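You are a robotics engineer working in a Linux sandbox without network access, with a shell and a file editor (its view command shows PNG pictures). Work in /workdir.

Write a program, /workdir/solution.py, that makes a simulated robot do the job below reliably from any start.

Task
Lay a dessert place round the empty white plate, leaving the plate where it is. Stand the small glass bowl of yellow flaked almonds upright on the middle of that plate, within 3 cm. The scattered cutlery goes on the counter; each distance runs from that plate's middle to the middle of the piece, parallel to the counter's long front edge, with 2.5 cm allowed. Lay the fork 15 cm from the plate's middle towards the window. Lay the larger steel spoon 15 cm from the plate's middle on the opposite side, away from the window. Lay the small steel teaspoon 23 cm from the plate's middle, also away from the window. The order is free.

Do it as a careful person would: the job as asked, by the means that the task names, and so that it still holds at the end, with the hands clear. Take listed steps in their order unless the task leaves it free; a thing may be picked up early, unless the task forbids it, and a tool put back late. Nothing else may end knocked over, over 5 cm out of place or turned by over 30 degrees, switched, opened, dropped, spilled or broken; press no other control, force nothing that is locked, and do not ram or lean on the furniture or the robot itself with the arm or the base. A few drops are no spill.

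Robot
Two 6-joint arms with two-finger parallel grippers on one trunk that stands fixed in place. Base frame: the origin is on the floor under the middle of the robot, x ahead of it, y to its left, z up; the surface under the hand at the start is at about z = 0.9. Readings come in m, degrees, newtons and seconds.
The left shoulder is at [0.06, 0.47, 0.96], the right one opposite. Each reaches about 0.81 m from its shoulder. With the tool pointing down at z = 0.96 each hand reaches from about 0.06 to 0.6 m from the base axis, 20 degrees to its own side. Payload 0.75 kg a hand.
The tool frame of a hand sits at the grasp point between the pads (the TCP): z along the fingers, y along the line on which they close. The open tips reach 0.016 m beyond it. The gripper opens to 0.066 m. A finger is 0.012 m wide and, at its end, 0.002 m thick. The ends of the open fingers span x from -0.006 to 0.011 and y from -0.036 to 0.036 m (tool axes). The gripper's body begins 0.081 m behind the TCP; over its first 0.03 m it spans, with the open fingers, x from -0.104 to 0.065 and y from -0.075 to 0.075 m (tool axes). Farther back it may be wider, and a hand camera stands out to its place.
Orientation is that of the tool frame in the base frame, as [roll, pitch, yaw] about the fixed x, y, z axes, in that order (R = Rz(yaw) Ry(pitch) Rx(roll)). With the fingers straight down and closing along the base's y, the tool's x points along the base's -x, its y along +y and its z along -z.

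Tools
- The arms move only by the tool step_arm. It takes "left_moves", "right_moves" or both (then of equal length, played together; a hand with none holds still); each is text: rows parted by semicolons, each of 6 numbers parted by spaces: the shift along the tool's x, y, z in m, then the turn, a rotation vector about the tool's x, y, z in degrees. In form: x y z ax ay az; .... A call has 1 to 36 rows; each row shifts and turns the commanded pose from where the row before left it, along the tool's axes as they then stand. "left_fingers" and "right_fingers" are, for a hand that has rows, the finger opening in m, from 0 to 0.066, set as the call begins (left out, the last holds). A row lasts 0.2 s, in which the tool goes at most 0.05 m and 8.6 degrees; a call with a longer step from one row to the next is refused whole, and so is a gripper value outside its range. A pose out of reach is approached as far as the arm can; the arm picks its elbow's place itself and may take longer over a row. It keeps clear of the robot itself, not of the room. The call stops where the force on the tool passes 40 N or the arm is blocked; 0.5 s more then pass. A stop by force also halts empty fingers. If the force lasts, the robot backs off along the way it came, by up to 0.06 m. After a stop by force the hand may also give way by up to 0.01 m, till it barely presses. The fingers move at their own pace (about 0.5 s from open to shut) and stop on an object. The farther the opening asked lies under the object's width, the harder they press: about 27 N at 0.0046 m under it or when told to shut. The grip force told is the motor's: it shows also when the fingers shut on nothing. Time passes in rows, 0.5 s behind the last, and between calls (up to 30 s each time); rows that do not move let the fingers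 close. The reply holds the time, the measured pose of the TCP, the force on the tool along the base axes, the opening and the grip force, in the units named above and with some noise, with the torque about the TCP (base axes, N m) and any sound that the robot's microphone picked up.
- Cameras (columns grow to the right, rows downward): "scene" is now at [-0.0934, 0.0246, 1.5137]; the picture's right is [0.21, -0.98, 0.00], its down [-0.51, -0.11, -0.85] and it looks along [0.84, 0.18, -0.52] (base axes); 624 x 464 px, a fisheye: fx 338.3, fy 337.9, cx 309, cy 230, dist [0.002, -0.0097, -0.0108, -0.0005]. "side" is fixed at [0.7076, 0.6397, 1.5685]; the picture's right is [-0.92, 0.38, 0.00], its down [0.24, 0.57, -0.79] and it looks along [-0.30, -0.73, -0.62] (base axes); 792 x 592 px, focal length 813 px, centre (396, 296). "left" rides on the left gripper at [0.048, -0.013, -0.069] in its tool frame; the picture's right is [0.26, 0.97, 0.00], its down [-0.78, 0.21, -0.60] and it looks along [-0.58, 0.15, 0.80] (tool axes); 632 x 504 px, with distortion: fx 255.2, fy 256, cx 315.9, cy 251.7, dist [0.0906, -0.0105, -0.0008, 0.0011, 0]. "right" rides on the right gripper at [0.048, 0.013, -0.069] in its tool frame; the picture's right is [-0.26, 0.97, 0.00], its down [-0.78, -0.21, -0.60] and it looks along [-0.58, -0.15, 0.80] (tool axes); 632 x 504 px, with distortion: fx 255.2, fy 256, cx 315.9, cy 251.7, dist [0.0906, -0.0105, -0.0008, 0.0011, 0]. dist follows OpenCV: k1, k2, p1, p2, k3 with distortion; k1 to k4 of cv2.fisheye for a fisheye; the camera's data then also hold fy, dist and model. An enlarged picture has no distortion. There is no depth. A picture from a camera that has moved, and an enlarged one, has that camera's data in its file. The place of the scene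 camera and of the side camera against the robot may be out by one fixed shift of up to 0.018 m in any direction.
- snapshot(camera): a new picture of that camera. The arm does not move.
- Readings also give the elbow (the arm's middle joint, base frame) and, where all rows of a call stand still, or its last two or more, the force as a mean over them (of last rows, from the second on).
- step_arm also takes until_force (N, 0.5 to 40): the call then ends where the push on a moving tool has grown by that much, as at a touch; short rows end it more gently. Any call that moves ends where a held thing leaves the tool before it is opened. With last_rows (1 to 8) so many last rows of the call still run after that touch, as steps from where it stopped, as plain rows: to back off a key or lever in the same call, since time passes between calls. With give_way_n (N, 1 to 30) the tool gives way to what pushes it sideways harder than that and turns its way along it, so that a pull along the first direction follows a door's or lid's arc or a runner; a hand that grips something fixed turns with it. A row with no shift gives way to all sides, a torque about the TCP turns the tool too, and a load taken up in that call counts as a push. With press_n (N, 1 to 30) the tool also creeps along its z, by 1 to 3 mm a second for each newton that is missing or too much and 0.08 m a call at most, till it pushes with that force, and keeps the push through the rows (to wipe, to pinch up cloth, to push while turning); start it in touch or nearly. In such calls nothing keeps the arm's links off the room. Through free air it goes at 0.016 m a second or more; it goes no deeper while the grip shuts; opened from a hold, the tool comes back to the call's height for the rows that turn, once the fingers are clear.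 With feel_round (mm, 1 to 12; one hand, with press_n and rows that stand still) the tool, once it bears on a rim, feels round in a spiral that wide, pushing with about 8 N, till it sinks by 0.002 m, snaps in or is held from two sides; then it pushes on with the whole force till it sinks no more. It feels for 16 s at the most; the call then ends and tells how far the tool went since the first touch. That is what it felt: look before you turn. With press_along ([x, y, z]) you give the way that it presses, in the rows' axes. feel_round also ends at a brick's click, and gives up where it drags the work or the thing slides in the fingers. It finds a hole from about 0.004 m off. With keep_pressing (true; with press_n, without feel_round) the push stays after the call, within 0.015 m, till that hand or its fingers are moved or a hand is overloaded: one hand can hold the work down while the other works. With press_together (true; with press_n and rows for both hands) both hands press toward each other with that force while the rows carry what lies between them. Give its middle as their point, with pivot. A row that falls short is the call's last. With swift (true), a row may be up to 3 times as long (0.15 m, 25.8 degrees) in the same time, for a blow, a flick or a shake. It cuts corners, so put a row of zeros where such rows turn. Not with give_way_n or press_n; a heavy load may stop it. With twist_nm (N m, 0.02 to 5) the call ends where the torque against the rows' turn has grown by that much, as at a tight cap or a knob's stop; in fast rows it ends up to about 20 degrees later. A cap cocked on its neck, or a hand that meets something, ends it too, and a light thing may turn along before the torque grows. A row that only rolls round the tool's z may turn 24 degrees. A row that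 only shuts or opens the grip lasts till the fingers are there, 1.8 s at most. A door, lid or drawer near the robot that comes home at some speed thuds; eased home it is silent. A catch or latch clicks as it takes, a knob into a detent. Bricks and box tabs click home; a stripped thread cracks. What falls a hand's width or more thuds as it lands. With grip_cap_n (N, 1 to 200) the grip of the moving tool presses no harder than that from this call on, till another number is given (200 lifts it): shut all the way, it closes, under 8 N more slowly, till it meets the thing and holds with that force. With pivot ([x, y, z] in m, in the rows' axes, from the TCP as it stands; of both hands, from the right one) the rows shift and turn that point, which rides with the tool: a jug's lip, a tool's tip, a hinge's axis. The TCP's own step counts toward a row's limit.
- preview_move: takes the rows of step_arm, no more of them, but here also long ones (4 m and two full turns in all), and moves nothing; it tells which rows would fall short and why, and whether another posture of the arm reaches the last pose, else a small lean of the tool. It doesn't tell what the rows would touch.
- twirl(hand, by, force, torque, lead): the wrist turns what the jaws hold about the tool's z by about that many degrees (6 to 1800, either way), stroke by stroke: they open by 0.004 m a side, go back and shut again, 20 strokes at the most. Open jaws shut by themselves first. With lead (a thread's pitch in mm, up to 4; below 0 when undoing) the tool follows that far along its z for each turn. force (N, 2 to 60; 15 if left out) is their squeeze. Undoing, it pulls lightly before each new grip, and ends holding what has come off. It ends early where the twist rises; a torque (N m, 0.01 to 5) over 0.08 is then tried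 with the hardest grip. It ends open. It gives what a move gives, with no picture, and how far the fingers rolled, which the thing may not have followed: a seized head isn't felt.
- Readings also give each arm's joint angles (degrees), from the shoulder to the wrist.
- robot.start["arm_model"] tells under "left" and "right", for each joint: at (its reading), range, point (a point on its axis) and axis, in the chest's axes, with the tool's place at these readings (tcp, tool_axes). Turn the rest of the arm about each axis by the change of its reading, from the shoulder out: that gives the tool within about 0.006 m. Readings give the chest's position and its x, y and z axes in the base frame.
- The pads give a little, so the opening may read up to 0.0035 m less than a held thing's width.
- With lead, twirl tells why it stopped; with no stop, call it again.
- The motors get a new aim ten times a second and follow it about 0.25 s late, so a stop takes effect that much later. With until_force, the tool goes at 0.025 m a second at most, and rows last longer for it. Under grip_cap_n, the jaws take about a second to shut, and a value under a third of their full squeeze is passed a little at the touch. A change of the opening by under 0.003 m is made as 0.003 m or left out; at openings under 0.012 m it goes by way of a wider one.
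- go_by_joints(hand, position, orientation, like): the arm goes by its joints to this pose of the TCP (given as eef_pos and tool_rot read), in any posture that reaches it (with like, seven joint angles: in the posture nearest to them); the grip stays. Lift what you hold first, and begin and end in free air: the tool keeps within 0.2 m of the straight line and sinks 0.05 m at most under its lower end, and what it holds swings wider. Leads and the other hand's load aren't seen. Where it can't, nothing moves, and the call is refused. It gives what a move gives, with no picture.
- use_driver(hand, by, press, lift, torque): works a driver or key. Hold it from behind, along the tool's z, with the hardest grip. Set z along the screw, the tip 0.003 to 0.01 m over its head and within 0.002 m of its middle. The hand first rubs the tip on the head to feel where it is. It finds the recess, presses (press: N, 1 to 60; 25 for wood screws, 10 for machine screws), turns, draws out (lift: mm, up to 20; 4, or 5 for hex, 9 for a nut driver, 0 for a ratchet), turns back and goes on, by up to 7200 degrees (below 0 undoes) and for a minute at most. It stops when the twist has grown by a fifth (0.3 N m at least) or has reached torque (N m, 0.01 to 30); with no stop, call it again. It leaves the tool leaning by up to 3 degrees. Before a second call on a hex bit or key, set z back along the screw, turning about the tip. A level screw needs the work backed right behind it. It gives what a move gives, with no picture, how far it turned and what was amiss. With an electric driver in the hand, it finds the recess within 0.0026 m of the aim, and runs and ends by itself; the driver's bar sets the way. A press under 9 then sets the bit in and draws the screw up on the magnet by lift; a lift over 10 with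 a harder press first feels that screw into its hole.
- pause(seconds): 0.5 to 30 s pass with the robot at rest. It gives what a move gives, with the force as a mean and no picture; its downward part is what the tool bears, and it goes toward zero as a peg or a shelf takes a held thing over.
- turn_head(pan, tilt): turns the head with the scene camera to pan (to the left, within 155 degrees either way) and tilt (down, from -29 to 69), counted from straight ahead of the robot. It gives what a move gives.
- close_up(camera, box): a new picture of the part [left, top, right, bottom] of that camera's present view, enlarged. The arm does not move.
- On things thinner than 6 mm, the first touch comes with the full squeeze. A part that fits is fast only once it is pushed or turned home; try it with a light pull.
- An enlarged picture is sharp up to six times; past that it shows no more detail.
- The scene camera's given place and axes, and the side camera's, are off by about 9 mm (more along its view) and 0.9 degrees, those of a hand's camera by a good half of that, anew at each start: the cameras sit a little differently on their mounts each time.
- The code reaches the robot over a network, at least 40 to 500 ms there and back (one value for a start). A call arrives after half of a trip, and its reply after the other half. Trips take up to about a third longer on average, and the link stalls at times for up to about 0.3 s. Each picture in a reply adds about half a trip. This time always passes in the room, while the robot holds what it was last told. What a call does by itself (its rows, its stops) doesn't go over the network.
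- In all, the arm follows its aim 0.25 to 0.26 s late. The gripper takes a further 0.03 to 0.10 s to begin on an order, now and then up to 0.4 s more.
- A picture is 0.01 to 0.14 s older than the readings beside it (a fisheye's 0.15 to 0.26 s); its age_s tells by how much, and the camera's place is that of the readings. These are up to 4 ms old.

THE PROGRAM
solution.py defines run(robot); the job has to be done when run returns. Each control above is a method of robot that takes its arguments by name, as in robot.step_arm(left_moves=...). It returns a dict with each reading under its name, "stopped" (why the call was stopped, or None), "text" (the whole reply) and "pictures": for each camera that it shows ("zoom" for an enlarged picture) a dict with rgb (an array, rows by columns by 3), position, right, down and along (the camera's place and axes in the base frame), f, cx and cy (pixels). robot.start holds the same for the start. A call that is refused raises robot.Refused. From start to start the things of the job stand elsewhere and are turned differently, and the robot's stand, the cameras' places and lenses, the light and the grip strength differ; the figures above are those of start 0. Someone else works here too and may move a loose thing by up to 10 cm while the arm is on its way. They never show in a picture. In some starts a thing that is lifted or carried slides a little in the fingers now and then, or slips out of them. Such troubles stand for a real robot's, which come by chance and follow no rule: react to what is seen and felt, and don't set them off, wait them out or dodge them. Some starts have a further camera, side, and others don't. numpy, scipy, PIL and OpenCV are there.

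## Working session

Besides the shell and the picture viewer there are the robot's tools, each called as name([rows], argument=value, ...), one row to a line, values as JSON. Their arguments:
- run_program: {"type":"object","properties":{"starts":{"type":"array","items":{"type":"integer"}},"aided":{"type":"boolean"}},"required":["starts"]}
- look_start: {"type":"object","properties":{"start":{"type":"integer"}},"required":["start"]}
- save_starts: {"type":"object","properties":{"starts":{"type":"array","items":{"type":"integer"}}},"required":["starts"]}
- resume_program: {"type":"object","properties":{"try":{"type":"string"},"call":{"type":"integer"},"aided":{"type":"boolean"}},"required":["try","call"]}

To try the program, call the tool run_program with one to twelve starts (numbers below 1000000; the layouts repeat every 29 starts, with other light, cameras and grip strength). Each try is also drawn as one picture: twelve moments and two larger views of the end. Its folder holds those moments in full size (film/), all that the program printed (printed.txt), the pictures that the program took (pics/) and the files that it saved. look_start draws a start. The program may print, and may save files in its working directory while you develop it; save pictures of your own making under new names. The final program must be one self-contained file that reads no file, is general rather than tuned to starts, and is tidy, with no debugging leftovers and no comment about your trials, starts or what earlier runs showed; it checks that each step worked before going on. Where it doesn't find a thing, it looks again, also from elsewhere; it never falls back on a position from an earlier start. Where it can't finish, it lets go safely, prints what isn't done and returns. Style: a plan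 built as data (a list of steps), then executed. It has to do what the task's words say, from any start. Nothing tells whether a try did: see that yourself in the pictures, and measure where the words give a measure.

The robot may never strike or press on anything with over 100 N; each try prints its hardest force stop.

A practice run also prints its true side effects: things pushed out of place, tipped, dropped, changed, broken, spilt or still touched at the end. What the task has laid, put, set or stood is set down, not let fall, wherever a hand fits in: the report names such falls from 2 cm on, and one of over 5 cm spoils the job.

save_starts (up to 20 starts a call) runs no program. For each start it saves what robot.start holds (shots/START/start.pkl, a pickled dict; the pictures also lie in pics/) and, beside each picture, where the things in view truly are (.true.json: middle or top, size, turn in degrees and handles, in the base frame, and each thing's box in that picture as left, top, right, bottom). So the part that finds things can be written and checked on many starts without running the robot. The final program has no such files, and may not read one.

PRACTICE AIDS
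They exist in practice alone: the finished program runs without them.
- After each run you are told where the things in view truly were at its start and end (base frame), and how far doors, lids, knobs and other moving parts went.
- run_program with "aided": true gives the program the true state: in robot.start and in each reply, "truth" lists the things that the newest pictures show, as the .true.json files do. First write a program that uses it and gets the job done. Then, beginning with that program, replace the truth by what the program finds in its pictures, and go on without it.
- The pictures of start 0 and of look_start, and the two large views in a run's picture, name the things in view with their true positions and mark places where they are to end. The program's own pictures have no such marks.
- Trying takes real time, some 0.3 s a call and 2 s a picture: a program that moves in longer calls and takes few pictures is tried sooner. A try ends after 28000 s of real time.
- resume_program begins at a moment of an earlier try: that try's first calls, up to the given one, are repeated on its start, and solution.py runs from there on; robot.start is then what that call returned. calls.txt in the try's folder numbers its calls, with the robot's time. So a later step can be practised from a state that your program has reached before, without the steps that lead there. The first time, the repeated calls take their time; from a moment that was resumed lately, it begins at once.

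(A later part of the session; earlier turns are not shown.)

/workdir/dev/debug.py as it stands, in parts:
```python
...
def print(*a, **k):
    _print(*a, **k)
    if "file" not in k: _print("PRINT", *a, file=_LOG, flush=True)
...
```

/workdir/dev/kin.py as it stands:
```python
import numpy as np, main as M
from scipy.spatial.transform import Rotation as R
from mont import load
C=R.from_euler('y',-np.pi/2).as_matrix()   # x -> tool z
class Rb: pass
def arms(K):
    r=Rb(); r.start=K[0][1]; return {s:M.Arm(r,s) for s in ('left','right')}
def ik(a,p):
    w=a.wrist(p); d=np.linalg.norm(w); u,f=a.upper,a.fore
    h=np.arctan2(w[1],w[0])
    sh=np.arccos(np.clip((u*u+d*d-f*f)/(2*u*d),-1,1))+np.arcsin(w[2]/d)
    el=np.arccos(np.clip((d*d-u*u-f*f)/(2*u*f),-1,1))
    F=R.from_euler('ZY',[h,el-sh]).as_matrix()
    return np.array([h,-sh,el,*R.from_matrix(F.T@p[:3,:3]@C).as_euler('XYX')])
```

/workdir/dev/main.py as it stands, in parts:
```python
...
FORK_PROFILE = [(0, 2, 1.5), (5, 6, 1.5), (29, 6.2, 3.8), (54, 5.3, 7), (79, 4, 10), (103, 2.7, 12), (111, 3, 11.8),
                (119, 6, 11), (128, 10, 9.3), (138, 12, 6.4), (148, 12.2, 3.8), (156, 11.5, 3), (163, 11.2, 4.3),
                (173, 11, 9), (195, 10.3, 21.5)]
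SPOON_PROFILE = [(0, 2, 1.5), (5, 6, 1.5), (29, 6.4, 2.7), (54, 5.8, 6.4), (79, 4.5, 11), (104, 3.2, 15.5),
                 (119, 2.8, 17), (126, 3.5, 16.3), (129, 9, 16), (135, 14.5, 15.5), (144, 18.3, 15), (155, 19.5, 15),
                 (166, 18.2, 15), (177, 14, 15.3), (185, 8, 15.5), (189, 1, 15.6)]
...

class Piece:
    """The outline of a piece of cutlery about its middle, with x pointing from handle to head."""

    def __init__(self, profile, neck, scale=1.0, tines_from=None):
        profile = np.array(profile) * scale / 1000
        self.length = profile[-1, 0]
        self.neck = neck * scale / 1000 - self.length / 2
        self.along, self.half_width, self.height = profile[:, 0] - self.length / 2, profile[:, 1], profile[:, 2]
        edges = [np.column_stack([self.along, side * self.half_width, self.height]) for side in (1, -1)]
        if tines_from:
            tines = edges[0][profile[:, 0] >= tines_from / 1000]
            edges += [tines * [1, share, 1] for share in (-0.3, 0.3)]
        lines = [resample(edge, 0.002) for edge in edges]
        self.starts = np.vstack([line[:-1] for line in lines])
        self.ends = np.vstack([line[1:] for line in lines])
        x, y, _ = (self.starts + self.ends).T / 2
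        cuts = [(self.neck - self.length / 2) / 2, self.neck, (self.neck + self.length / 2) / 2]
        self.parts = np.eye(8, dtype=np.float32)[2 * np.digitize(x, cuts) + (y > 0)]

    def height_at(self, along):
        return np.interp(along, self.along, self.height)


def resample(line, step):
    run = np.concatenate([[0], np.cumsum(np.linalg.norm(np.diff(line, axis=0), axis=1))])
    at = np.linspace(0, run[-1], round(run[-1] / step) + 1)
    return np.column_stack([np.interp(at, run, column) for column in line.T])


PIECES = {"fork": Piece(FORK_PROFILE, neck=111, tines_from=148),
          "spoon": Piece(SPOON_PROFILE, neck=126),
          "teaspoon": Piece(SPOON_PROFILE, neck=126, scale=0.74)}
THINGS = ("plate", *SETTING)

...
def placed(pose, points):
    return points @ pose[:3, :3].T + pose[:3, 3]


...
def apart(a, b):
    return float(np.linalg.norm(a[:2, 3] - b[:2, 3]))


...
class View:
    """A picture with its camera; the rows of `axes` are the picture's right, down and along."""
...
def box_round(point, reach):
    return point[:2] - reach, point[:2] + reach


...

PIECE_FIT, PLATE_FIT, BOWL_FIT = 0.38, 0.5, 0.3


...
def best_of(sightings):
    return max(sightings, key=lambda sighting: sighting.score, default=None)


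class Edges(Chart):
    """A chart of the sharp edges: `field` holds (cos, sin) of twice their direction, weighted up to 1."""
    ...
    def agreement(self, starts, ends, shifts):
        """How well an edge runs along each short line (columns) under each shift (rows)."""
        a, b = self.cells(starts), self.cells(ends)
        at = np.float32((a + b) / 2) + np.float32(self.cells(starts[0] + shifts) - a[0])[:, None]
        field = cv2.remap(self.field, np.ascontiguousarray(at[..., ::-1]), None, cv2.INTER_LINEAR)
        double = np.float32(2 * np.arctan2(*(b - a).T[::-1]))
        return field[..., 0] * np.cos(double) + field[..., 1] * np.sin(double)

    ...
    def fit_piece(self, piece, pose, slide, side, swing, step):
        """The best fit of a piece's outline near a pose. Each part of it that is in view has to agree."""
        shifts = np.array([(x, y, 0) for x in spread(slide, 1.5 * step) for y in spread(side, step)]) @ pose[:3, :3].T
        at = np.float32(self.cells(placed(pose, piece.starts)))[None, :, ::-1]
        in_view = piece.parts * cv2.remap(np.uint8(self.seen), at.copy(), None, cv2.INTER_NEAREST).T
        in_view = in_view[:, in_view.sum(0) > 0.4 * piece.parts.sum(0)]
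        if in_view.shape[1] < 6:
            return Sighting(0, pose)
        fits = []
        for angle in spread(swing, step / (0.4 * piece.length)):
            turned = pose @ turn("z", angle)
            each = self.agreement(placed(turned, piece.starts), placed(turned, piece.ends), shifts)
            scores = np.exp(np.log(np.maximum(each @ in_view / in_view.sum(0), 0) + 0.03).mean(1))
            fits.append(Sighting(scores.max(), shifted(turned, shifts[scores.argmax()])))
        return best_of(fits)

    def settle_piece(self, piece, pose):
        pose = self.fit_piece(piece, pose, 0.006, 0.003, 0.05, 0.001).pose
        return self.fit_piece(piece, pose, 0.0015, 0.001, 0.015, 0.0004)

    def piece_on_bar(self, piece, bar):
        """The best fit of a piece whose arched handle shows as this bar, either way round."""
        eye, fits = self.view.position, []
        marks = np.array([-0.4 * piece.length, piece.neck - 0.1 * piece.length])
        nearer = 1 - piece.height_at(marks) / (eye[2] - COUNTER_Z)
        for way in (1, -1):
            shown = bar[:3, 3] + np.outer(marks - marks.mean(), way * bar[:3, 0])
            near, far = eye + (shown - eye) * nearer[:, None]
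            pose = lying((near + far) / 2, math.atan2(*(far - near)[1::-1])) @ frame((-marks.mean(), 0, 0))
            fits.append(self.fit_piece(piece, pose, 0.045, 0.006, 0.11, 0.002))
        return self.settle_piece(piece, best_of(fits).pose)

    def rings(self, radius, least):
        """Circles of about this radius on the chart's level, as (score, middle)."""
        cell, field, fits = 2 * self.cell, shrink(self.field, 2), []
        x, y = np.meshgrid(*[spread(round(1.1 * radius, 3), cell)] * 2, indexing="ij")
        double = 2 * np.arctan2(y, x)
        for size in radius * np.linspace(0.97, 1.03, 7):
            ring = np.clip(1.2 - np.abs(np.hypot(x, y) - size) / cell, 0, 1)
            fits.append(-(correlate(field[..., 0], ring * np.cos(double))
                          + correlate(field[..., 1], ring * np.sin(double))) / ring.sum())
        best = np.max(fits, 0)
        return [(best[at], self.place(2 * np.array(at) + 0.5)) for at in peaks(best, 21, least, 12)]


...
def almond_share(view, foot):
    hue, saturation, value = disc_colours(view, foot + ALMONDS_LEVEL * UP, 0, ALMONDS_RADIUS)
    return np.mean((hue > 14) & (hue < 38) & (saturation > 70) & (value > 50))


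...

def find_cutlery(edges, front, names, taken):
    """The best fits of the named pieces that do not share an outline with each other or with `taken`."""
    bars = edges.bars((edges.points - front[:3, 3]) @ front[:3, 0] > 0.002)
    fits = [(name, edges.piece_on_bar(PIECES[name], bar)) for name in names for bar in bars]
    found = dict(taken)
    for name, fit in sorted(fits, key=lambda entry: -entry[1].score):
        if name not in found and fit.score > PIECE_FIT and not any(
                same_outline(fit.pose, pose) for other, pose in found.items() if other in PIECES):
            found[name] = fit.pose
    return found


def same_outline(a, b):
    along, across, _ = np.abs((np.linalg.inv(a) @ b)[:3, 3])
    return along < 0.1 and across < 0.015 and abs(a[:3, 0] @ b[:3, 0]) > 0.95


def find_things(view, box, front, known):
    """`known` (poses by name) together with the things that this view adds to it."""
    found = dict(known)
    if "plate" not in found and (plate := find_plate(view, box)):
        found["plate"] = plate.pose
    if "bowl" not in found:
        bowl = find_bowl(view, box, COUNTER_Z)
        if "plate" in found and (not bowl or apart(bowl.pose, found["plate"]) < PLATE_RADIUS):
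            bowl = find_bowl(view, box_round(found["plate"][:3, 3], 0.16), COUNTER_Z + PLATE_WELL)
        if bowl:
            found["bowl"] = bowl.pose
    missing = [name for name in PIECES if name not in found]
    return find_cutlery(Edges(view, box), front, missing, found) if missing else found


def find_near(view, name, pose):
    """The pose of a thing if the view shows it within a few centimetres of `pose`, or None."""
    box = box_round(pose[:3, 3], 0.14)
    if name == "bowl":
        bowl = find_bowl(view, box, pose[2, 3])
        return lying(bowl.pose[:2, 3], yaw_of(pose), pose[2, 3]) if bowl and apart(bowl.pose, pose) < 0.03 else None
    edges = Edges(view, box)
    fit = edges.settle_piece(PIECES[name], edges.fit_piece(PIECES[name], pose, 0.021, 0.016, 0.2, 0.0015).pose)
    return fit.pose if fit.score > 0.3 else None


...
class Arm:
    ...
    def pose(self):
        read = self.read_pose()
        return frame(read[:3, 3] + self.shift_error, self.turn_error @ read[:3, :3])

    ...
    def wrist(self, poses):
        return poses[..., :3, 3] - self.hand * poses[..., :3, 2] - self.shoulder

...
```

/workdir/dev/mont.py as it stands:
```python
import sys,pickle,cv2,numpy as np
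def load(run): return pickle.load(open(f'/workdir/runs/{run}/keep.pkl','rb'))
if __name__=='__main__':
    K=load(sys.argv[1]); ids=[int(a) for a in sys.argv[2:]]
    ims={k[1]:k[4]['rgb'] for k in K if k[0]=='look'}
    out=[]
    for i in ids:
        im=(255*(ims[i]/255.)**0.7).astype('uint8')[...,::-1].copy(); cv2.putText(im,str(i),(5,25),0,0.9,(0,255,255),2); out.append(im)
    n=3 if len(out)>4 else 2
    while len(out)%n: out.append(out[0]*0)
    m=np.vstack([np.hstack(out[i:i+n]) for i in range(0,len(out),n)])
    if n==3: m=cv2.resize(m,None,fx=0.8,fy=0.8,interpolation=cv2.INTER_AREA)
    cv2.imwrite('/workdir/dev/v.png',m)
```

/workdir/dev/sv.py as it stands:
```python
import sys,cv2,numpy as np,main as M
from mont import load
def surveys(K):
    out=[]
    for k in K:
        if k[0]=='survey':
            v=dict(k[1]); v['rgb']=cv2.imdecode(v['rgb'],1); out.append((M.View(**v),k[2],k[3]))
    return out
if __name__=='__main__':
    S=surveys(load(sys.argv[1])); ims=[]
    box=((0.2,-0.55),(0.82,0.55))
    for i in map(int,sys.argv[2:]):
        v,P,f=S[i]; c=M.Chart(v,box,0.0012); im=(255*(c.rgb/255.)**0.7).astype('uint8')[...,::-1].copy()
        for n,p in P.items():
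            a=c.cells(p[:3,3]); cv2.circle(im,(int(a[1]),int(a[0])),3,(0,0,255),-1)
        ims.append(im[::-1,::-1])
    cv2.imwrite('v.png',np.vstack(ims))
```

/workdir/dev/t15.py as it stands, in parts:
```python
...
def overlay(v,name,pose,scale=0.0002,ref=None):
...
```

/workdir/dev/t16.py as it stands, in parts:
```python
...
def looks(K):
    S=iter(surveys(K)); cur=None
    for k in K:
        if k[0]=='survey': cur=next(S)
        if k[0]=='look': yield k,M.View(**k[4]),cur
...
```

```bash
cd /workdir/dev; python3 - <<'EOF'
s=open('main.py').read()
def rep(a,b,cnt=1):
    global s
    assert s.count(a)==cnt,(s.count(a),a)
    s=s.replace(a,b)
def between(a,b,new):
    global s
    i=s.index(a); j=s.index(b,i); s=s[:i]+new+s[j:]

# ---- pieces: face down variant
between('class Piece:','def resample','''class Piece:
    """The outline of a piece of cutlery about its middle, with x pointing from handle to head."""

    def __init__(self, profile, neck, tines_from=math.inf, scale=1.0):
        table = np.array(profile) * scale / 1000
        self.length = table[-1, 0]
        self.neck = neck * scale / 1000 - self.length / 2
        self.along, self.half_width, self.height = table[:, 0] - self.length / 2, table[:, 1], table[:, 2]
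        edges = [np.column_stack([self.along, side * self.half_width, self.height]) for side in (1, -1)]
        if tines_from < math.inf:
            tines = edges[0][table[:, 0] >= tines_from / 1000]
            edges += [tines * [1, share, 1] for share in (-0.3, 0.3)]
        lines = [resample(edge, 0.002) for edge in edges]
        self.starts = np.vstack([line[:-1] for line in lines])
        self.ends = np.vstack([line[1:] for line in lines])
        x, y, _ = (self.starts + self.ends).T / 2
        cuts = [(self.neck - self.length / 2) / 2, self.neck, (self.neck + self.length / 2) / 2]
        self.parts = np.eye(8, dtype=np.float32)[2 * np.digitize(x, cuts) + (y > 0)]

    def height_at(self, along):
        return np.interp(along, self.along, self.height)


def face_down(profile):
    """The profile of a piece that has rolled over and rests on the top of its handle."""
    along, half_width, height = np.array(profile, float).T
    slope = np.max((height[1:] - height[0]) / along[1:])
    return np.column_stack([along, half_width, 2 * height[0] + slope * along - height])


''')
between('PIECES = {','THINGS =','''SHAPES = {"fork": (FORK_PROFILE, {"neck": 111, "tines_from": 148}),
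          "spoon": (SPOON_PROFILE, {"neck": 126}),
          "teaspoon": (SPOON_PROFILE, {"neck": 126, "scale": 0.74})}
PIECES = {name: Piece(profile, **marks) for name, (profile, marks) in SHAPES.items()}
ROLLED_PIECES = {name: Piece(face_down(profile), **marks) for name, (profile, marks) in SHAPES.items()}
''')
rep('''        pose = self.fit_piece(piece, pose, 0.006, 0.003, 0.05, 0.001).pose
''','''        pose = self.fit_piece(piece, pose, 0.03, 0.004, 0.06, 0.001).pose
''')
rep('''        return self.settle_piece(piece, best_of(fits).pose)
''','''        return best_of(fits)

    def candidates(self, piece, bars):
        """The likeliest fits of a piece on these bars."""
        rough = sorted((self.piece_on_bar(piece, bar) for bar in bars), key=lambda fit: -fit.score)
        return [self.settle_piece(piece, fit.pose) for fit in rough[:10]]
''')
rep('"""The best fit of a piece whose arched','"""A rough fit of a piece whose arched')
between('def find_cutlery(','def same_outline','''def find_cutlery(edges, front, known):
    """`known` together with the best fits of the missing pieces, no two of which share an outline."""
    bars = edges.bars((edges.points - front[:3, 3]) @ front[:3, 0] > 0.002)
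    found = dict(known)
    for pieces in (PIECES, ROLLED_PIECES):
        fits = [(name, fit) for name in pieces if name not in found for fit in edges.candidates(pieces[name], bars)]
        for name, fit in sorted(fits, key=lambda entry: -entry[1].score):
            if name not in found and fit.score > PIECE_FIT and not any(
                    same_outline(fit.pose, pose) for other, pose in found.items() if other in PIECES):
                found[name] = fit.pose
    return found


''')
rep('''    missing = [name for name in PIECES if name not in found]
    return find_cutlery(Edges(view, box), front, missing, found) if missing else found
''','''    return found if found.keys() >= PIECES.keys() else find_cutlery(Edges(view, box), front, found)
''')
open('main.py','w').write(s)
EOF
cat > t19.py <<'EOF'
from sv import *
import glob,time,pickle
np.set_printoptions(precision=3,suppress=True)
def scores(v,front):
    E=M.Edges(v,M.SURVEY_BOX); bars=E.bars((E.points-front[:3,3])@front[:3,0]>0.002)
    F=M.find_cutlery(E,front,{}); out=[]
    for n in M.PIECES:
        o=[]
        for P in (M.PIECES,M.ROLLED_PIECES):
            C=E.candidates(P[n],bars)
            own=max([c.score for c in C if n in F and M.apart(c.pose,F[n])<0.01],default=0)
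            oth=max([c.score for c in C if any(M.apart(c.pose,p)<0.07 for m,p in F.items() if m!=n)],default=0)
            bad=max([c for c in C if all(M.apart(c.pose,p)>0.07 for m,p in F.items())],key=lambda c:c.score,default=None)
            o.append('%.2f o%.2f b%.2f%s'%(own,oth,bad.score if bad else 0,bad.pose[:2,3].round(2) if bad and bad.score>0.35 else ''))
        out.append(n[:3]+' '+' / '.join(o))
    return ' | '.join(out)
if __name__=='__main__':
  for run in sorted(glob.glob('/workdir/runs/008_*')):
    S=surveys(load(run.split('/')[-1]))
    for i in (0,len(S)-3,len(S)-1):
        print(run[-7:],i,scores(S[i][0],S[i][2]))
EOF
time python3 t19.py
```

```text
_start0 0 for 0.69 o0.29 b0.31 / 0.00 o0.31 b0.41[ 0.79 -0.57] | spo 0.59 o0.27 b0.26 / 0.34 o0.28 b0.30 | tea 0.62 o0.37 b0.39[ 0.71 -0.65] / 0.53 o0.35 b0.34
_start0 3 for 0.66 o0.30 b0.31 / 0.00 o0.31 b0.41[ 0.79 -0.57] | spo 0.60 o0.33 b0.26 / 0.32 o0.31 b0.41[ 0.79 -0.57] | tea 0.61 o0.38 b0.35[ 0.72 -0.65] / 0.53 o0.36 b0.36[ 0.73 -0.66]
_start0 5 for 0.67 o0.35 b0.31 / 0.41 o0.39 b0.40[ 0.79 -0.57] | spo 0.59 o0.32 b0.26 / 0.45 o0.29 b0.40[ 0.79 -0.57] | tea 0.59 o0.41 b0.37[ 0.71 -0.65] / 0.53 o0.52 b0.35
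start20 0 for 0.68 o0.32 b0.24 / 0.24 o0.25 b0.28 | spo 0.64 o0.28 b0.28 / 0.37 o0.29 b0.29 | tea 0.54 o0.39 b0.30 / 0.48 o0.35 b0.29
start20 3 for 0.69 o0.33 b0.23 / 0.59 o0.32 b0.26 | spo 0.54 o0.35 b0.27 / 0.37 o0.32 b0.28 | tea 0.55 o0.45 b0.37[0.68 0.  ] / 0.48 o0.47 b0.37[0.68 0.1 ]
start20 5 for 0.69 o0.36 b0.24 / 0.59 o0.34 b0.28 | spo 0.63 o0.35 b0.29 / 0.43 o0.33 b0.27 | tea 0.42 o0.45 b0.38[0.68 0.  ] / 0.00 o0.48 b0.36[0.68 0.1 ]
start26 0 for 0.70 o0.26 b0.21 / 0.00 o0.28 b0.25 | spo 0.60 o0.28 b0.28 / 0.00 o0.28 b0.28 | tea 0.57 o0.38 b0.26 / 0.49 o0.36 b0.27
start26 3 for 0.65 o0.26 b0.21 / 0.49 o0.28 b0.21 | spo 0.62 o0.23 b0.26 / 0.00 o0.26 b0.28 | tea 0.58 o0.42 b0.27 / 0.53 o0.39 b0.30
start26 5 for 0.66 o0.31 b0.24 / 0.50 o0.30 b0.22 | spo 0.63 o0.26 b0.24 / 0.41 o0.25 b0.29 | tea 0.58 o0.43 b0.29 / 0.40 o0.46 b0.31
_start3 0 for 0.67 o0.32 b0.36[ 0.79 -0.47] / 0.00 o0.27 b0.37[ 0.8  -0.47] | spo 0.62 o0.30 b0.31 / 0.35 o0.27 b0.39[ 0.79 -0.47] | tea 0.60 o0.42 b0.35[ 0.73 -0.17] / 0.45 o0.33 b0.38[ 0.73 -0.32]
_start3 5 for 0.66 o0.38 b0.36[ 0.79 -0.46] / 0.00 o0.28 b0.37[ 0.8  -0.47] | spo 0.50 o0.27 b0.30 / 0.47 o0.30 b0.39[ 0.79 -0.47] | tea 0.59 o0.55 b0.34 / 0.46 o0.35 b0.38[ 0.73 -0.32]
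_start3 7 for 0.66 o0.35 b0.36[ 0.79 -0.47] / 0.00 o0.35 b0.36[ 0.8  -0.47] | spo 0.42 o0.27 b0.31 / 0.43 o0.29 b0.39[ 0.79 -0.47] | tea 0.50 o0.40 b0.36[ 0.73 -0.32] / 0.46 o0.44 b0.39[ 0.73 -0.32]
_start4 0 for 0.65 o0.29 b0.27 / 0.00 o0.25 b0.29 | spo 0.56 o0.27 b0.31 / 0.00 o0.29 b0.31 | tea 0.67 o0.44 b0.31 / 0.58 o0.31 b0.32
_start4 5 for 0.67 o0.36 b0.25 / 0.28 o0.28 b0.28 | spo 0.53 o0.35 b0.31 / 0.40 o0.31 b0.31 | tea 0.67 o0.55 b0.31 / 0.58 o0.40 b0.32
_start4 7 for 0.67 o0.33 b0.25 / 0.27 o0.38 b0.28 | spo 0.44 o0.34 b0.31 / 0.00 o0.31 b0.30 | tea 0.56 o0.47 b0.31 / 0.48 o0.46 b0.32
_start5 0 for 0.66 o0.31 b0.27 / 0.00 o0.26 b0.37[ 0.79 -0.58] | spo 0.61 o0.29 b0.28 / 0.30 o0.27 b0.32 | tea 0.64 o0.42 b0.31 / 0.59 o0.34 b0.33
_start5 4 for 0.62 o0.36 b0.26 / 0.00 o0.37 b0.38[ 0.79 -0.58] | spo 0.58 o0.28 b0.28 / 0.47 o0.28 b0.30 | tea 0.55 o0.40 b0.33 / 0.44 o0.47 b0.36[0.59 0.19]
_start5 6 for 0.63 o0.35 b0.27 / 0.23 o0.36 b0.37[ 0.79 -0.58] | spo 0.56 o0.23 b0.28 / 0.47 o0.29 b0.37[ 0.78 -0.58] | tea 0.57 o0.39 b0.31 / 0.44 o0.48 b0.34
real	2m37.778s
user	3m7.111s
sys	0m1.915s
```

```bash
cd /workdir/dev; cat > t20.py <<'EOF'
from t15 import *
ims=[]
for run,i,n in (('008_start20',5,'teaspoon'),('008_start3',7,'spoon'),('008_start4',7,'spoon'),('008_start4',0,'spoon')):
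    v,P,_=surveys(load(run))[i]; pose=P[n]
    E=M.Edges(v,M.box_round(pose[:3,3],0.15)); f=E.settle_piece(M.PIECES[n],pose); p=M.PIECES[n]
    each=E.agreement(M.placed(f.pose,p.starts),M.placed(f.pose,p.ends),np.zeros((1,3)))
    print(f.score,(each@p.parts/p.parts.sum(0)).round(2)); ims.append(overlay(v,n,f.pose))
cv2.imwrite('v.png',np.vstack(ims))
EOF
python3 t20.py
```

```text
0.41753075 [[0.44 0.68 0.47 0.67 0.26 0.59 0.07 0.42]]
0.42327222 [[0.41 0.52 0.39 0.39 0.59 0.39 0.21 0.36]]
0.44142452 [[0.67 0.61 0.59 0.6  0.29 0.5  0.1  0.35]]
0.56045467 [[0.37 0.54 0.5  0.33 0.64 0.78 0.51 0.72]]
```

View /workdir/dev/v.png

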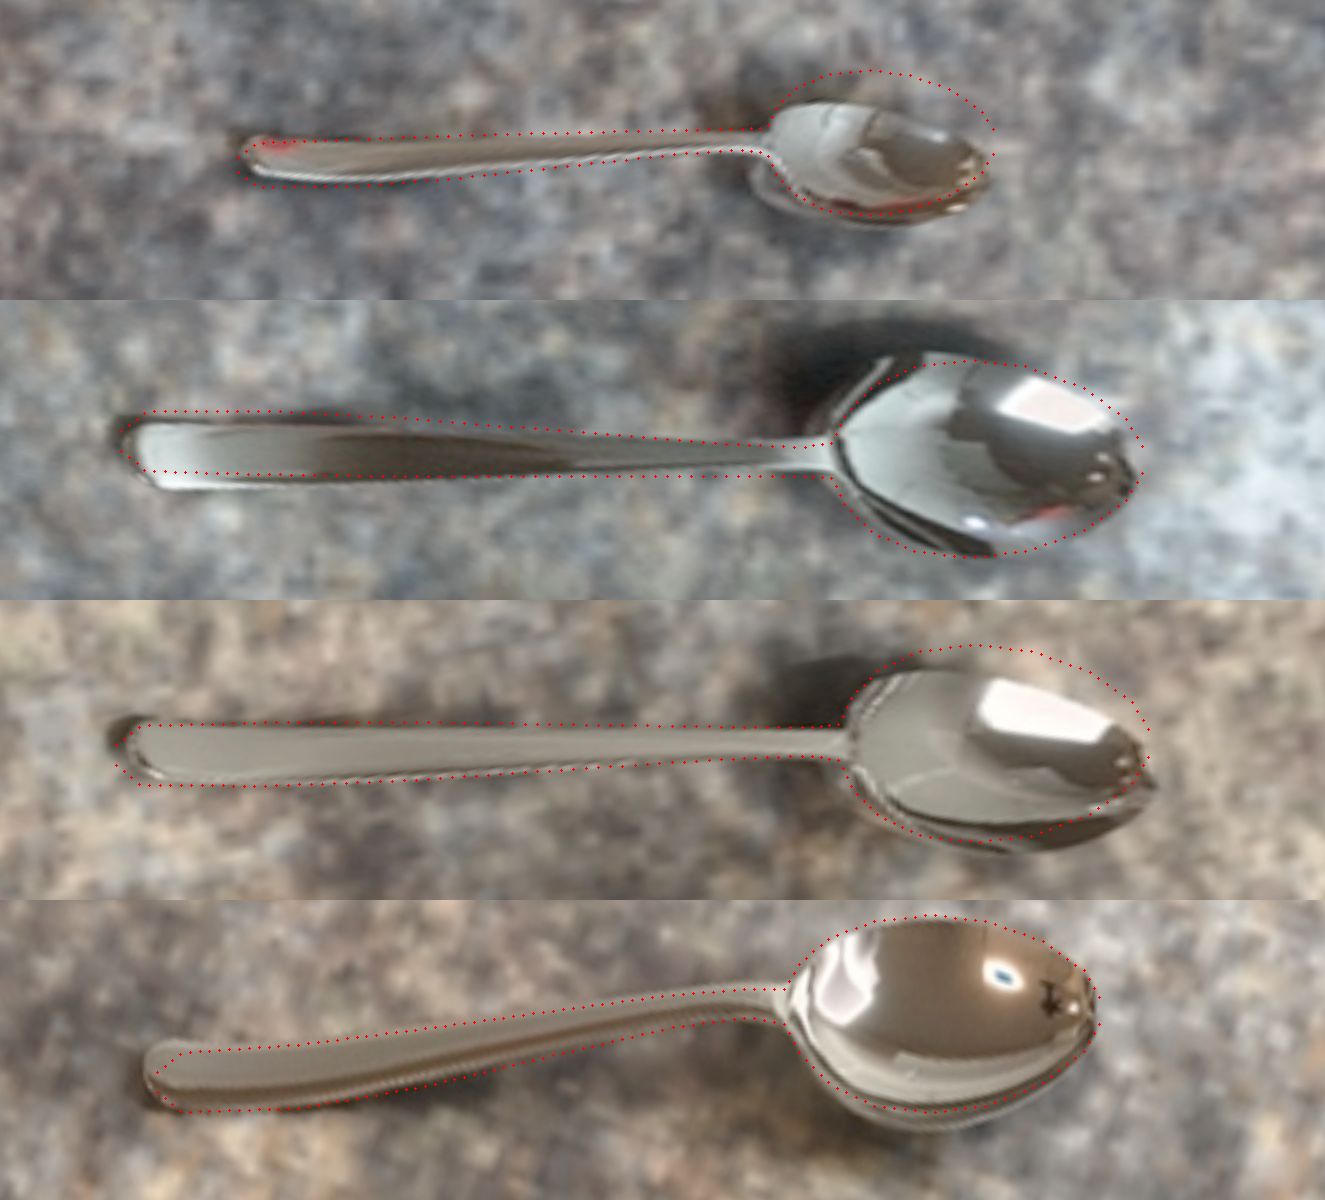

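```bash
cd /workdir/dev; cat > ed.py <<'EOF'
s=open('/workdir/dev/main.py').read()
def rep(a,b,cnt=1):
    global s
    assert s.count(a)==cnt,(s.count(a),a)
    s=s.replace(a,b)
def between(a,b,new):
    global s
    i=s.index(a); j=s.index(b,i) if b else len(s); s=s[:i]+new+s[j:]
def save(): open('/workdir/dev/main.py','w').write(s)
EOF
python3 - <<'EOF'
from ed import *
between('class Piece:','def resample','''class Piece:
    """The outline of a piece of cutlery about its middle, with x pointing from handle to head."""

    def __init__(self, profile, neck, tines_from=None, scale=1.0, roll=0):
        table = np.array(profile) * scale / 1000
        self.length = table[-1, 0]
        self.neck = neck * scale / 1000 - self.length / 2
        self.along, self.half_width, self.height = table[:, 0] - self.length / 2, table[:, 1], table[:, 2]
        edges = [np.column_stack([self.along, side * self.half_width, self.height]) for side in (1, -1)]
        if tines_from:
            tines = edges[0][table[:, 0] >= tines_from / 1000]
            edges += [tines * [1, share, 1] for share in (-0.3, 0.3)]
        lines = [resample(edge, 0.002) for edge in edges]
        starts, ends = np.vstack([line[:-1] for line in lines]), np.vstack([line[1:] for line in lines])
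        x, y, _ = (starts + ends).T / 2
        cuts = [(self.neck - self.length / 2) / 2, self.neck, (self.neck + self.length / 2) / 2]
        self.parts = np.eye(8, dtype=np.float32)[2 * np.digitize(x, cuts) + (y > 0)]
        rolled = Rotation.from_euler("x", roll, degrees=True)
        self.starts, self.ends = rolled.apply(starts), rolled.apply(ends)

    def height_at(self, along):
        return np.interp(along, self.along, self.height)


def face_down(profile):
    """The profile of a piece that has rolled over and rests on the top of its handle."""
    along, half_width, height = np.array(profile, float).T
    slope = np.max((height[1:] - height[0]) / along[1:])
    return np.column_stack([along, half_width, 2 * height[0] + slope * along - height])


def ways_of_lying(profile, rolls, **marks):
    """A piece's outlines: flat, rocked to either side, and face down."""
    return [Piece(profile, roll=roll, **marks) for roll in (0, *rolls)] + [Piece(face_down(profile), **marks)]


''')
between('SHAPES = {','THINGS =','''OUTLINES = {"fork": ways_of_lying(FORK_PROFILE, (), neck=111, tines_from=148),
            "spoon": ways_of_lying(SPOON_PROFILE, (20, -20), neck=126),
            "teaspoon": ways_of_lying(SPOON_PROFILE, (20, -20), neck=126, scale=0.74)}
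PIECES = {name: outlines[0] for name, outlines in OUTLINES.items()}
''')
between('    def settle_piece','    def piece_on_bar','''    def settle_piece(self, name, pose):
        """The best fit, from a rough one, of any way in which the piece may lie."""
        return best_of(self.fit_piece(piece, self.fit_piece(piece, pose, 0.03, 0.005, 0.07, 0.001).pose,
                                      0.0015, 0.001, 0.015, 0.0004) for piece in OUTLINES[name])

''')
between('    def candidates','    def rings','''    def candidates(self, name, bars):
        """The good fits of a piece on these bars."""
        rough = sorted((self.piece_on_bar(PIECES[name], bar) for bar in bars), key=lambda fit: -fit.score)
        fits = (self.settle_piece(name, fit.pose) for fit in rough[:10])
        return [fit for fit in fits if fit.score > PIECE_FIT]

''')
between('def find_cutlery(','def same_outline','''def find_cutlery(edges, front, known):
    """`known` together with the fits of the missing pieces that explain the most outline, none of it twice."""
    depth = (edges.points - front[:3, 3]) @ front[:3, 0]
    bars = edges.bars((depth > 0.002) & (edges.points[..., 0] < FARTHEST_PIECE))
    missing = [name for name in PIECES if name not in known]
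    best, most = known, 0
    for choice in itertools.product(*([None, *edges.candidates(name, bars)] for name in missing)):
        fits = {name: fit for name, fit in zip(missing, choice) if fit}
        found = {**known, **{name: fit.pose for name, fit in fits.items()}}
        explained = sum(fit.score * PIECES[name].length for name, fit in fits.items())
        pairs = itertools.combinations((found[name] for name in PIECES if name in found), 2)
        if explained > most and not any(same_outline(*pair) for pair in pairs):
            best, most = found, explained
    return best


''')
rep('PIECE_FIT, PLATE_FIT, BOWL_FIT = 0.38, 0.5, 0.3\n','PIECE_FIT, PLATE_FIT, BOWL_FIT = 0.41, 0.5, 0.3\nFARTHEST_PIECE = 0.76\n')
rep('''    fit = edges.settle_piece(PIECES[name], edges.fit_piece(PIECES[name], pose, 0.021, 0.016, 0.2, 0.0015).pose)
''','''    fit = edges.settle_piece(name, edges.fit_piece(PIECES[name], pose, 0.021, 0.016, 0.2, 0.0015).pose)
''')
save()
EOF
cat > t19.py <<'EOF'
from sv import *
import glob,time,pickle
np.set_printoptions(precision=3,suppress=True)
def scores(v,front):
    E=M.Edges(v,M.SURVEY_BOX); bars=E.bars(((E.points-front[:3,3])@front[:3,0]>0.002)&(E.points[...,0]<M.FARTHEST_PIECE))
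    M.PIECE_FIT=0.2; CC={n:E.candidates(n,bars) for n in M.PIECES}
    E.bars=lambda a:None; E.candidates=lambda n,b:[c for c in CC[n] if c.score>0.41]
    F=M.find_cutlery(E,front,{}); out=[]
    for n,C in CC.items():
        own=max([c.score for c in C if n in F and M.apart(c.pose,F[n])<0.01],default=0)
        oth=max([c.score for c in C if any(M.apart(c.pose,p)<0.07 for m,p in F.items() if m!=n)],default=0)
        bad=max([c for c in C if all(M.apart(c.pose,p)>0.07 for m,p in F.items())],key=lambda c:c.score,default=None)
        out.append('%s %.2f o%.2f b%.2f%s'%(n[:3],own,oth,bad.score if bad else 0,bad.pose[:2,3].round(2) if bad and bad.score>0.37 else ''))
    return ' | '.join(out)
if __name__=='__main__':
  for run in sorted(glob.glob('/workdir/runs/'+sys.argv[1]+'_*')):
    S=surveys(load(run.split('/')[-1]))
    for i in (len(S)-1,):
        t=time.time(); print(run[-7:],i,scores(S[i][0],S[i][2]),'%.1fs'%(time.time()-t))
EOF
python3 t19.py 008
```

```text
_start0 5 for 0.67 o0.39 b0.26 | spo 0.59 o0.34 b0.26 | tea 0.59 o0.52 b0.39[ 0.73 -0.41] 4.5s
start20 5 for 0.69 o0.36 b0.27 | spo 0.63 o0.35 b0.32 | tea 0.61 o0.50 b0.38[0.68 0.  ] 5.0s
start26 5 for 0.66 o0.31 b0.22 | spo 0.63 o0.28 b0.24 | tea 0.58 o0.50 b0.32 4.9s
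_start3 7 for 0.66 o0.35 b0.35 | spo 0.53 o0.35 b0.31 | tea 0.57 o0.52 b0.42[ 0.73 -0.31] 4.8s
_start4 7 for 0.67 o0.38 b0.27 | spo 0.65 o0.35 b0.24 | tea 0.65 o0.48 b0.32 5.0s
_start5 6 for 0.63 o0.35 b0.35 | spo 0.56 o0.29 b0.27 | tea 0.57 o0.48 b0.31 4.7s
```

```bash
cd /workdir/dev; cat > t21.py <<'EOF'
from t16 import *
for run in sorted(glob.glob('/workdir/runs/00[78]_*')):
    K=load(run.split('/')[-1]); S=surveys(K); L=list(looks(K))
    for k,v,cur in L:
        P=cur[1]; nxt=S[min([i for i,s in enumerate(S) if s[1] is P][0]+1,len(S)-1)][1]
        if k[3].startswith('put') and k[6][2,3]>0.955 and np.linalg.norm(k[6][:2,3]-P['plate'][:2,3])<0.075:
            R=M.Edges(v,M.box_round(P['plate'][:3,3],0.22),0.919).rings(0.1,0.05)[:3]
            print(run[-7:],k[1],'plate',[(round(float(a),2),((b-nxt['plate'][:3,3])[:2]*1000).round().tolist()) for a,b in R])
        if k[3].startswith('take') and k[7]>0.03 and 'bowl' in P and np.linalg.norm(k[6][:2,3]-P['bowl'][:2,3])<0.09 and k[6][2,3]<1.0:
            R=M.Edges(v,M.box_round(P['bowl'][:3,3],0.14),P['bowl'][2,3]+M.BOWL_RIM).rings(M.BOWL_RADIUS,0.05)[:2]
            print(run[-7:],k[1],'   bowl',[(round(float(a),2),((b-P['bowl'][:3,3])[:2]*1000).round().tolist()) for a,b in R],'yellow %.2f'%M.almond_share(v,P['bowl'][:3,3]))
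    prev=None
    for k in K:
        if k[0]=='look': v=M.View(**k[4])
        if k[0]=='near' and k[2]=='bowl':
            R=M.Edges(v,M.box_round(k[3][:3,3],0.14),k[3][2,3]+M.BOWL_RIM).rings(M.BOWL_RADIUS,0.05)[:2]
            print(run[-7:],k[1],'      near',[(round(float(a),2),((b-k[3][:3,3])[:2]*1000).round().tolist()) for a,b in R],'yellow %.2f'%M.almond_share(v,k[3][:3,3]))
EOF
python3 t21.py
```

```text
start10 6    bowl [(0.28, [0.0, 0.0]), (0.24, [11.0, -96.0])] yellow 0.96
start10 8 plate [(0.22, [0.0, 4.0]), (0.14, [150.0, 75.0]), (0.14, [64.0, 78.0])]
start10 9 plate [(0.18, [0.0, 3.0]), (0.17, [117.0, 73.0]), (0.12, [190.0, -51.0])]
start10 4       near [(0.31, [-1.0, -2.0]), (0.2, [22.0, -106.0])] yellow 0.87
start10 5       near [(0.34, [0.0, 1.0]), (0.18, [17.0, -101.0])] yellow 0.94
_start0 6    bowl [(0.47, [-1.0, 0.0]), (0.18, [-44.0, 54.0])] yellow 0.85
_start0 13    bowl [(0.55, [2.0, -1.0]), (0.17, [-46.0, 0.0])] yellow 0.99
_start0 15 plate [(0.36, [68.0, -43.0]), (0.32, [-1.0, 0.0]), (0.12, [-61.0, -121.0])]
_start0 16 plate [(0.22, [79.0, -39.0]), (0.19, [-2.0, -1.0]), (0.15, [120.0, -29.0])]
_start0 4       near [(0.64, [-1.0, 0.0]), (0.2, [-62.0, 87.0])] yellow 1.00
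_start0 5       near [(0.62, [-1.0, -2.0]), (0.19, [97.0, -5.0])] yellow 1.00
_start0 11       near [(0.63, [4.0, -8.0]), (0.16, [-12.0, 98.0])] yellow 0.99
_start0 12       near [(0.58, [0.0, 0.0]), (0.15, [-63.0, -84.0])] yellow 0.98
start20 6    bowl [(0.4, [0.0, 1.0]), (0.2, [18.0, -96.0])] yellow 1.00
start20 8 plate [(0.24, [87.0, -8.0]), (0.2, [-1.0, 0.0]), (0.11, [150.0, 39.0])]
start20 9 plate [(0.33, [-2.0, 0.0]), (0.18, [87.0, -2.0]), (0.14, [200.0, -130.0])]
start20 4       near [(0.47, [1.0, 1.0]), (0.25, [23.0, -103.0])] yellow 1.00
start20 5       near [(0.43, [0.0, 0.0]), (0.23, [22.0, -104.0])] yellow 1.00
start26 6    bowl [(0.47, [-1.0, -2.0]), (0.15, [-13.0, 101.0])] yellow 0.96
start26 8 plate [(0.19, [111.0, 8.0]), (0.18, [125.0, -4.0]), (0.15, [103.0, 27.0])]
start26 9 plate [(0.27, [122.0, 7.0]), (0.15, [-9.0, 4.0]), (0.15, [98.0, -8.0])]
start26 13    bowl [(0.5, [2.0, -9.0]), (0.17, [-46.0, 87.0])] yellow 0.88
start26 15 plate [(0.29, [0.0, 0.0]), (0.22, [111.0, 58.0]), (0.21, [87.0, 68.0])]
start26 16 plate [(0.33, [64.0, 55.0]), (0.22, [0.0, 1.0]), (0.13, [-68.0, 131.0])]
start26 4       near [(0.64, [1.0, -1.0]), (0.17, [-16.0, 104.0])] yellow 1.00
start26 5       near [(0.54, [-1.0, 0.0]), (0.14, [-64.0, 89.0])] yellow 1.00
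start26 11       near [(0.69, [2.0, -1.0]), (0.25, [-17.0, -2.0])] yellow 0.99
start26 12       near [(0.57, [-1.0, -2.0]), (0.17, [-27.0, -3.0])] yellow 1.00
_start3 6    bowl [(0.46, [-2.0, 0.0]), (0.17, [103.0, 50.0])] yellow 0.79
_start3 13    bowl [(0.44, [1.0, -2.0]), (0.19, [87.0, 60.0])] yellow 0.99
_start3 15 plate [(0.34, [-1.0, -1.0]), (0.28, [27.0, -92.0]), (0.19, [34.0, -113.0])]
_start3 16 plate [(0.41, [-1.0, -1.0]), (0.35, [28.0, -78.0]), (0.16, [187.0, 130.0])]
_start3 4       near [(0.43, [-1.0, 0.0]), (0.21, [76.0, -7.0])] yellow 0.97
_start3 5       near [(0.55, [-1.0, -1.0]), (0.16, [-107.0, -10.0])] yellow 0.94
_start3 11       near [(0.6, [2.0, -1.0]), (0.18, [40.0, -60.0])] yellow 1.00
_start3 12       near [(0.56, [-1.0, -1.0]), (0.15, [58.0, -70.0])] yellow 1.00
_start4 6    bowl [(0.52, [-1.0, 0.0]), (0.2, [56.0, -9.0])] yellow 1.00
_start4 13    bowl [(0.52, [1.0, -1.0]), (0.23, [-84.0, -72.0])] yellow 0.99
_start4 15 plate [(0.36, [14.0, -77.0]), (0.35, [0.0, 1.0]), (0.14, [39.0, -117.0])]
_start4 16 plate [(0.37, [13.0, -73.0]), (0.33, [1.0, 2.0]), (0.16, [25.0, -113.0])]
_start4 20    bowl [(0.28, [-16.0, -2.0]), (0.24, [-13.0, 31.0])] yellow 0.66
_start4 22 plate [(0.27, [1.0, -2.0]), (0.25, [66.0, -33.0]), (0.22, [81.0, -23.0])]
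_start4 23 plate [(0.3, [-1.0, -1.0]), (0.25, [73.0, -35.0]), (0.11, [2.0, -130.0])]
_start4 4       near [(0.58, [-2.0, 1.0]), (0.18, [102.0, -3.0])] yellow 1.00
_start4 5       near [(0.56, [0.0, 0.0]), (0.18, [110.0, -10.0])] yellow 1.00
_start4 11       near [(0.63, [4.0, -6.0]), (0.16, [52.0, -57.0])] yellow 1.00
_start4 12       near [(0.63, [0.0, 0.0]), (0.15, [-45.0, -99.0])] yellow 1.00
_start4 18       near [(0.42, [-16.0, -6.0]), (0.19, [-15.0, 17.0])] yellow 0.72
_start4 19       near [(0.33, [-1.0, 3.0]), (0.18, [-4.0, 25.0])] yellow 0.94
_start5 6    bowl [(0.44, [-3.0, 1.0]), (0.17, [78.0, 93.0])] yellow 0.91
_start5 8 plate [(0.22, [2.0, 1.0]), (0.18, [-60.0, 71.0]), (0.17, [62.0, 82.0])]
_start5 4       near [(0.51, [-1.0, -1.0]), (0.16, [-4.0, 105.0])] yellow 0.96
_start5 5       near [(0.44, [0.0, 0.0]), (0.14, [11.0, -66.0])] yellow 0.96
```

```bash
cd /workdir/dev; cat > t22.py <<'EOF'
from kin import *
import glob,sys
for run in sorted(glob.glob('/workdir/runs/'+sys.argv[1]+'_*')):
    K=load(run.split('/')[-1]); A=arms(K); D=[]
    for k in K:
        if k[0]=='cmd':
            a=A[k[1]]; D.append((1000*(a.upper+a.fore-np.linalg.norm(a.wrist(k[5]))),np.linalg.norm(k[9])))
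    D=np.array(D)
    print(run[-8:],' '.join('%d-%d:%s'%(a,b,'%.0f'%D[(D[:,0]>=a)&(D[:,0]<b),1].max() if ((D[:,0]>=a)&(D[:,0]<b)).any() else '-') for a,b in ((0,12),(12,20),(20,30),(30,45),(45,70),(70,120),(120,500))))
EOF
python3 t22.py 008
```

```text
8_start0 0-12:29 12-20:30 20-30:28 30-45:31 45-70:28 70-120:- 120-500:19
_start20 0-12:31 12-20:34 20-30:33 30-45:32 45-70:28 70-120:23 120-500:23
_start26 0-12:34 12-20:33 20-30:35 30-45:34 45-70:24 70-120:22 120-500:21
8_start3 0-12:35 12-20:38 20-30:36 30-45:33 45-70:28 70-120:22 120-500:21
8_start4 0-12:31 12-20:35 20-30:33 30-45:31 45-70:27 70-120:12 120-500:25
8_start5 0-12:31 12-20:38 20-30:38 30-45:34 45-70:27 70-120:25 120-500:22
```

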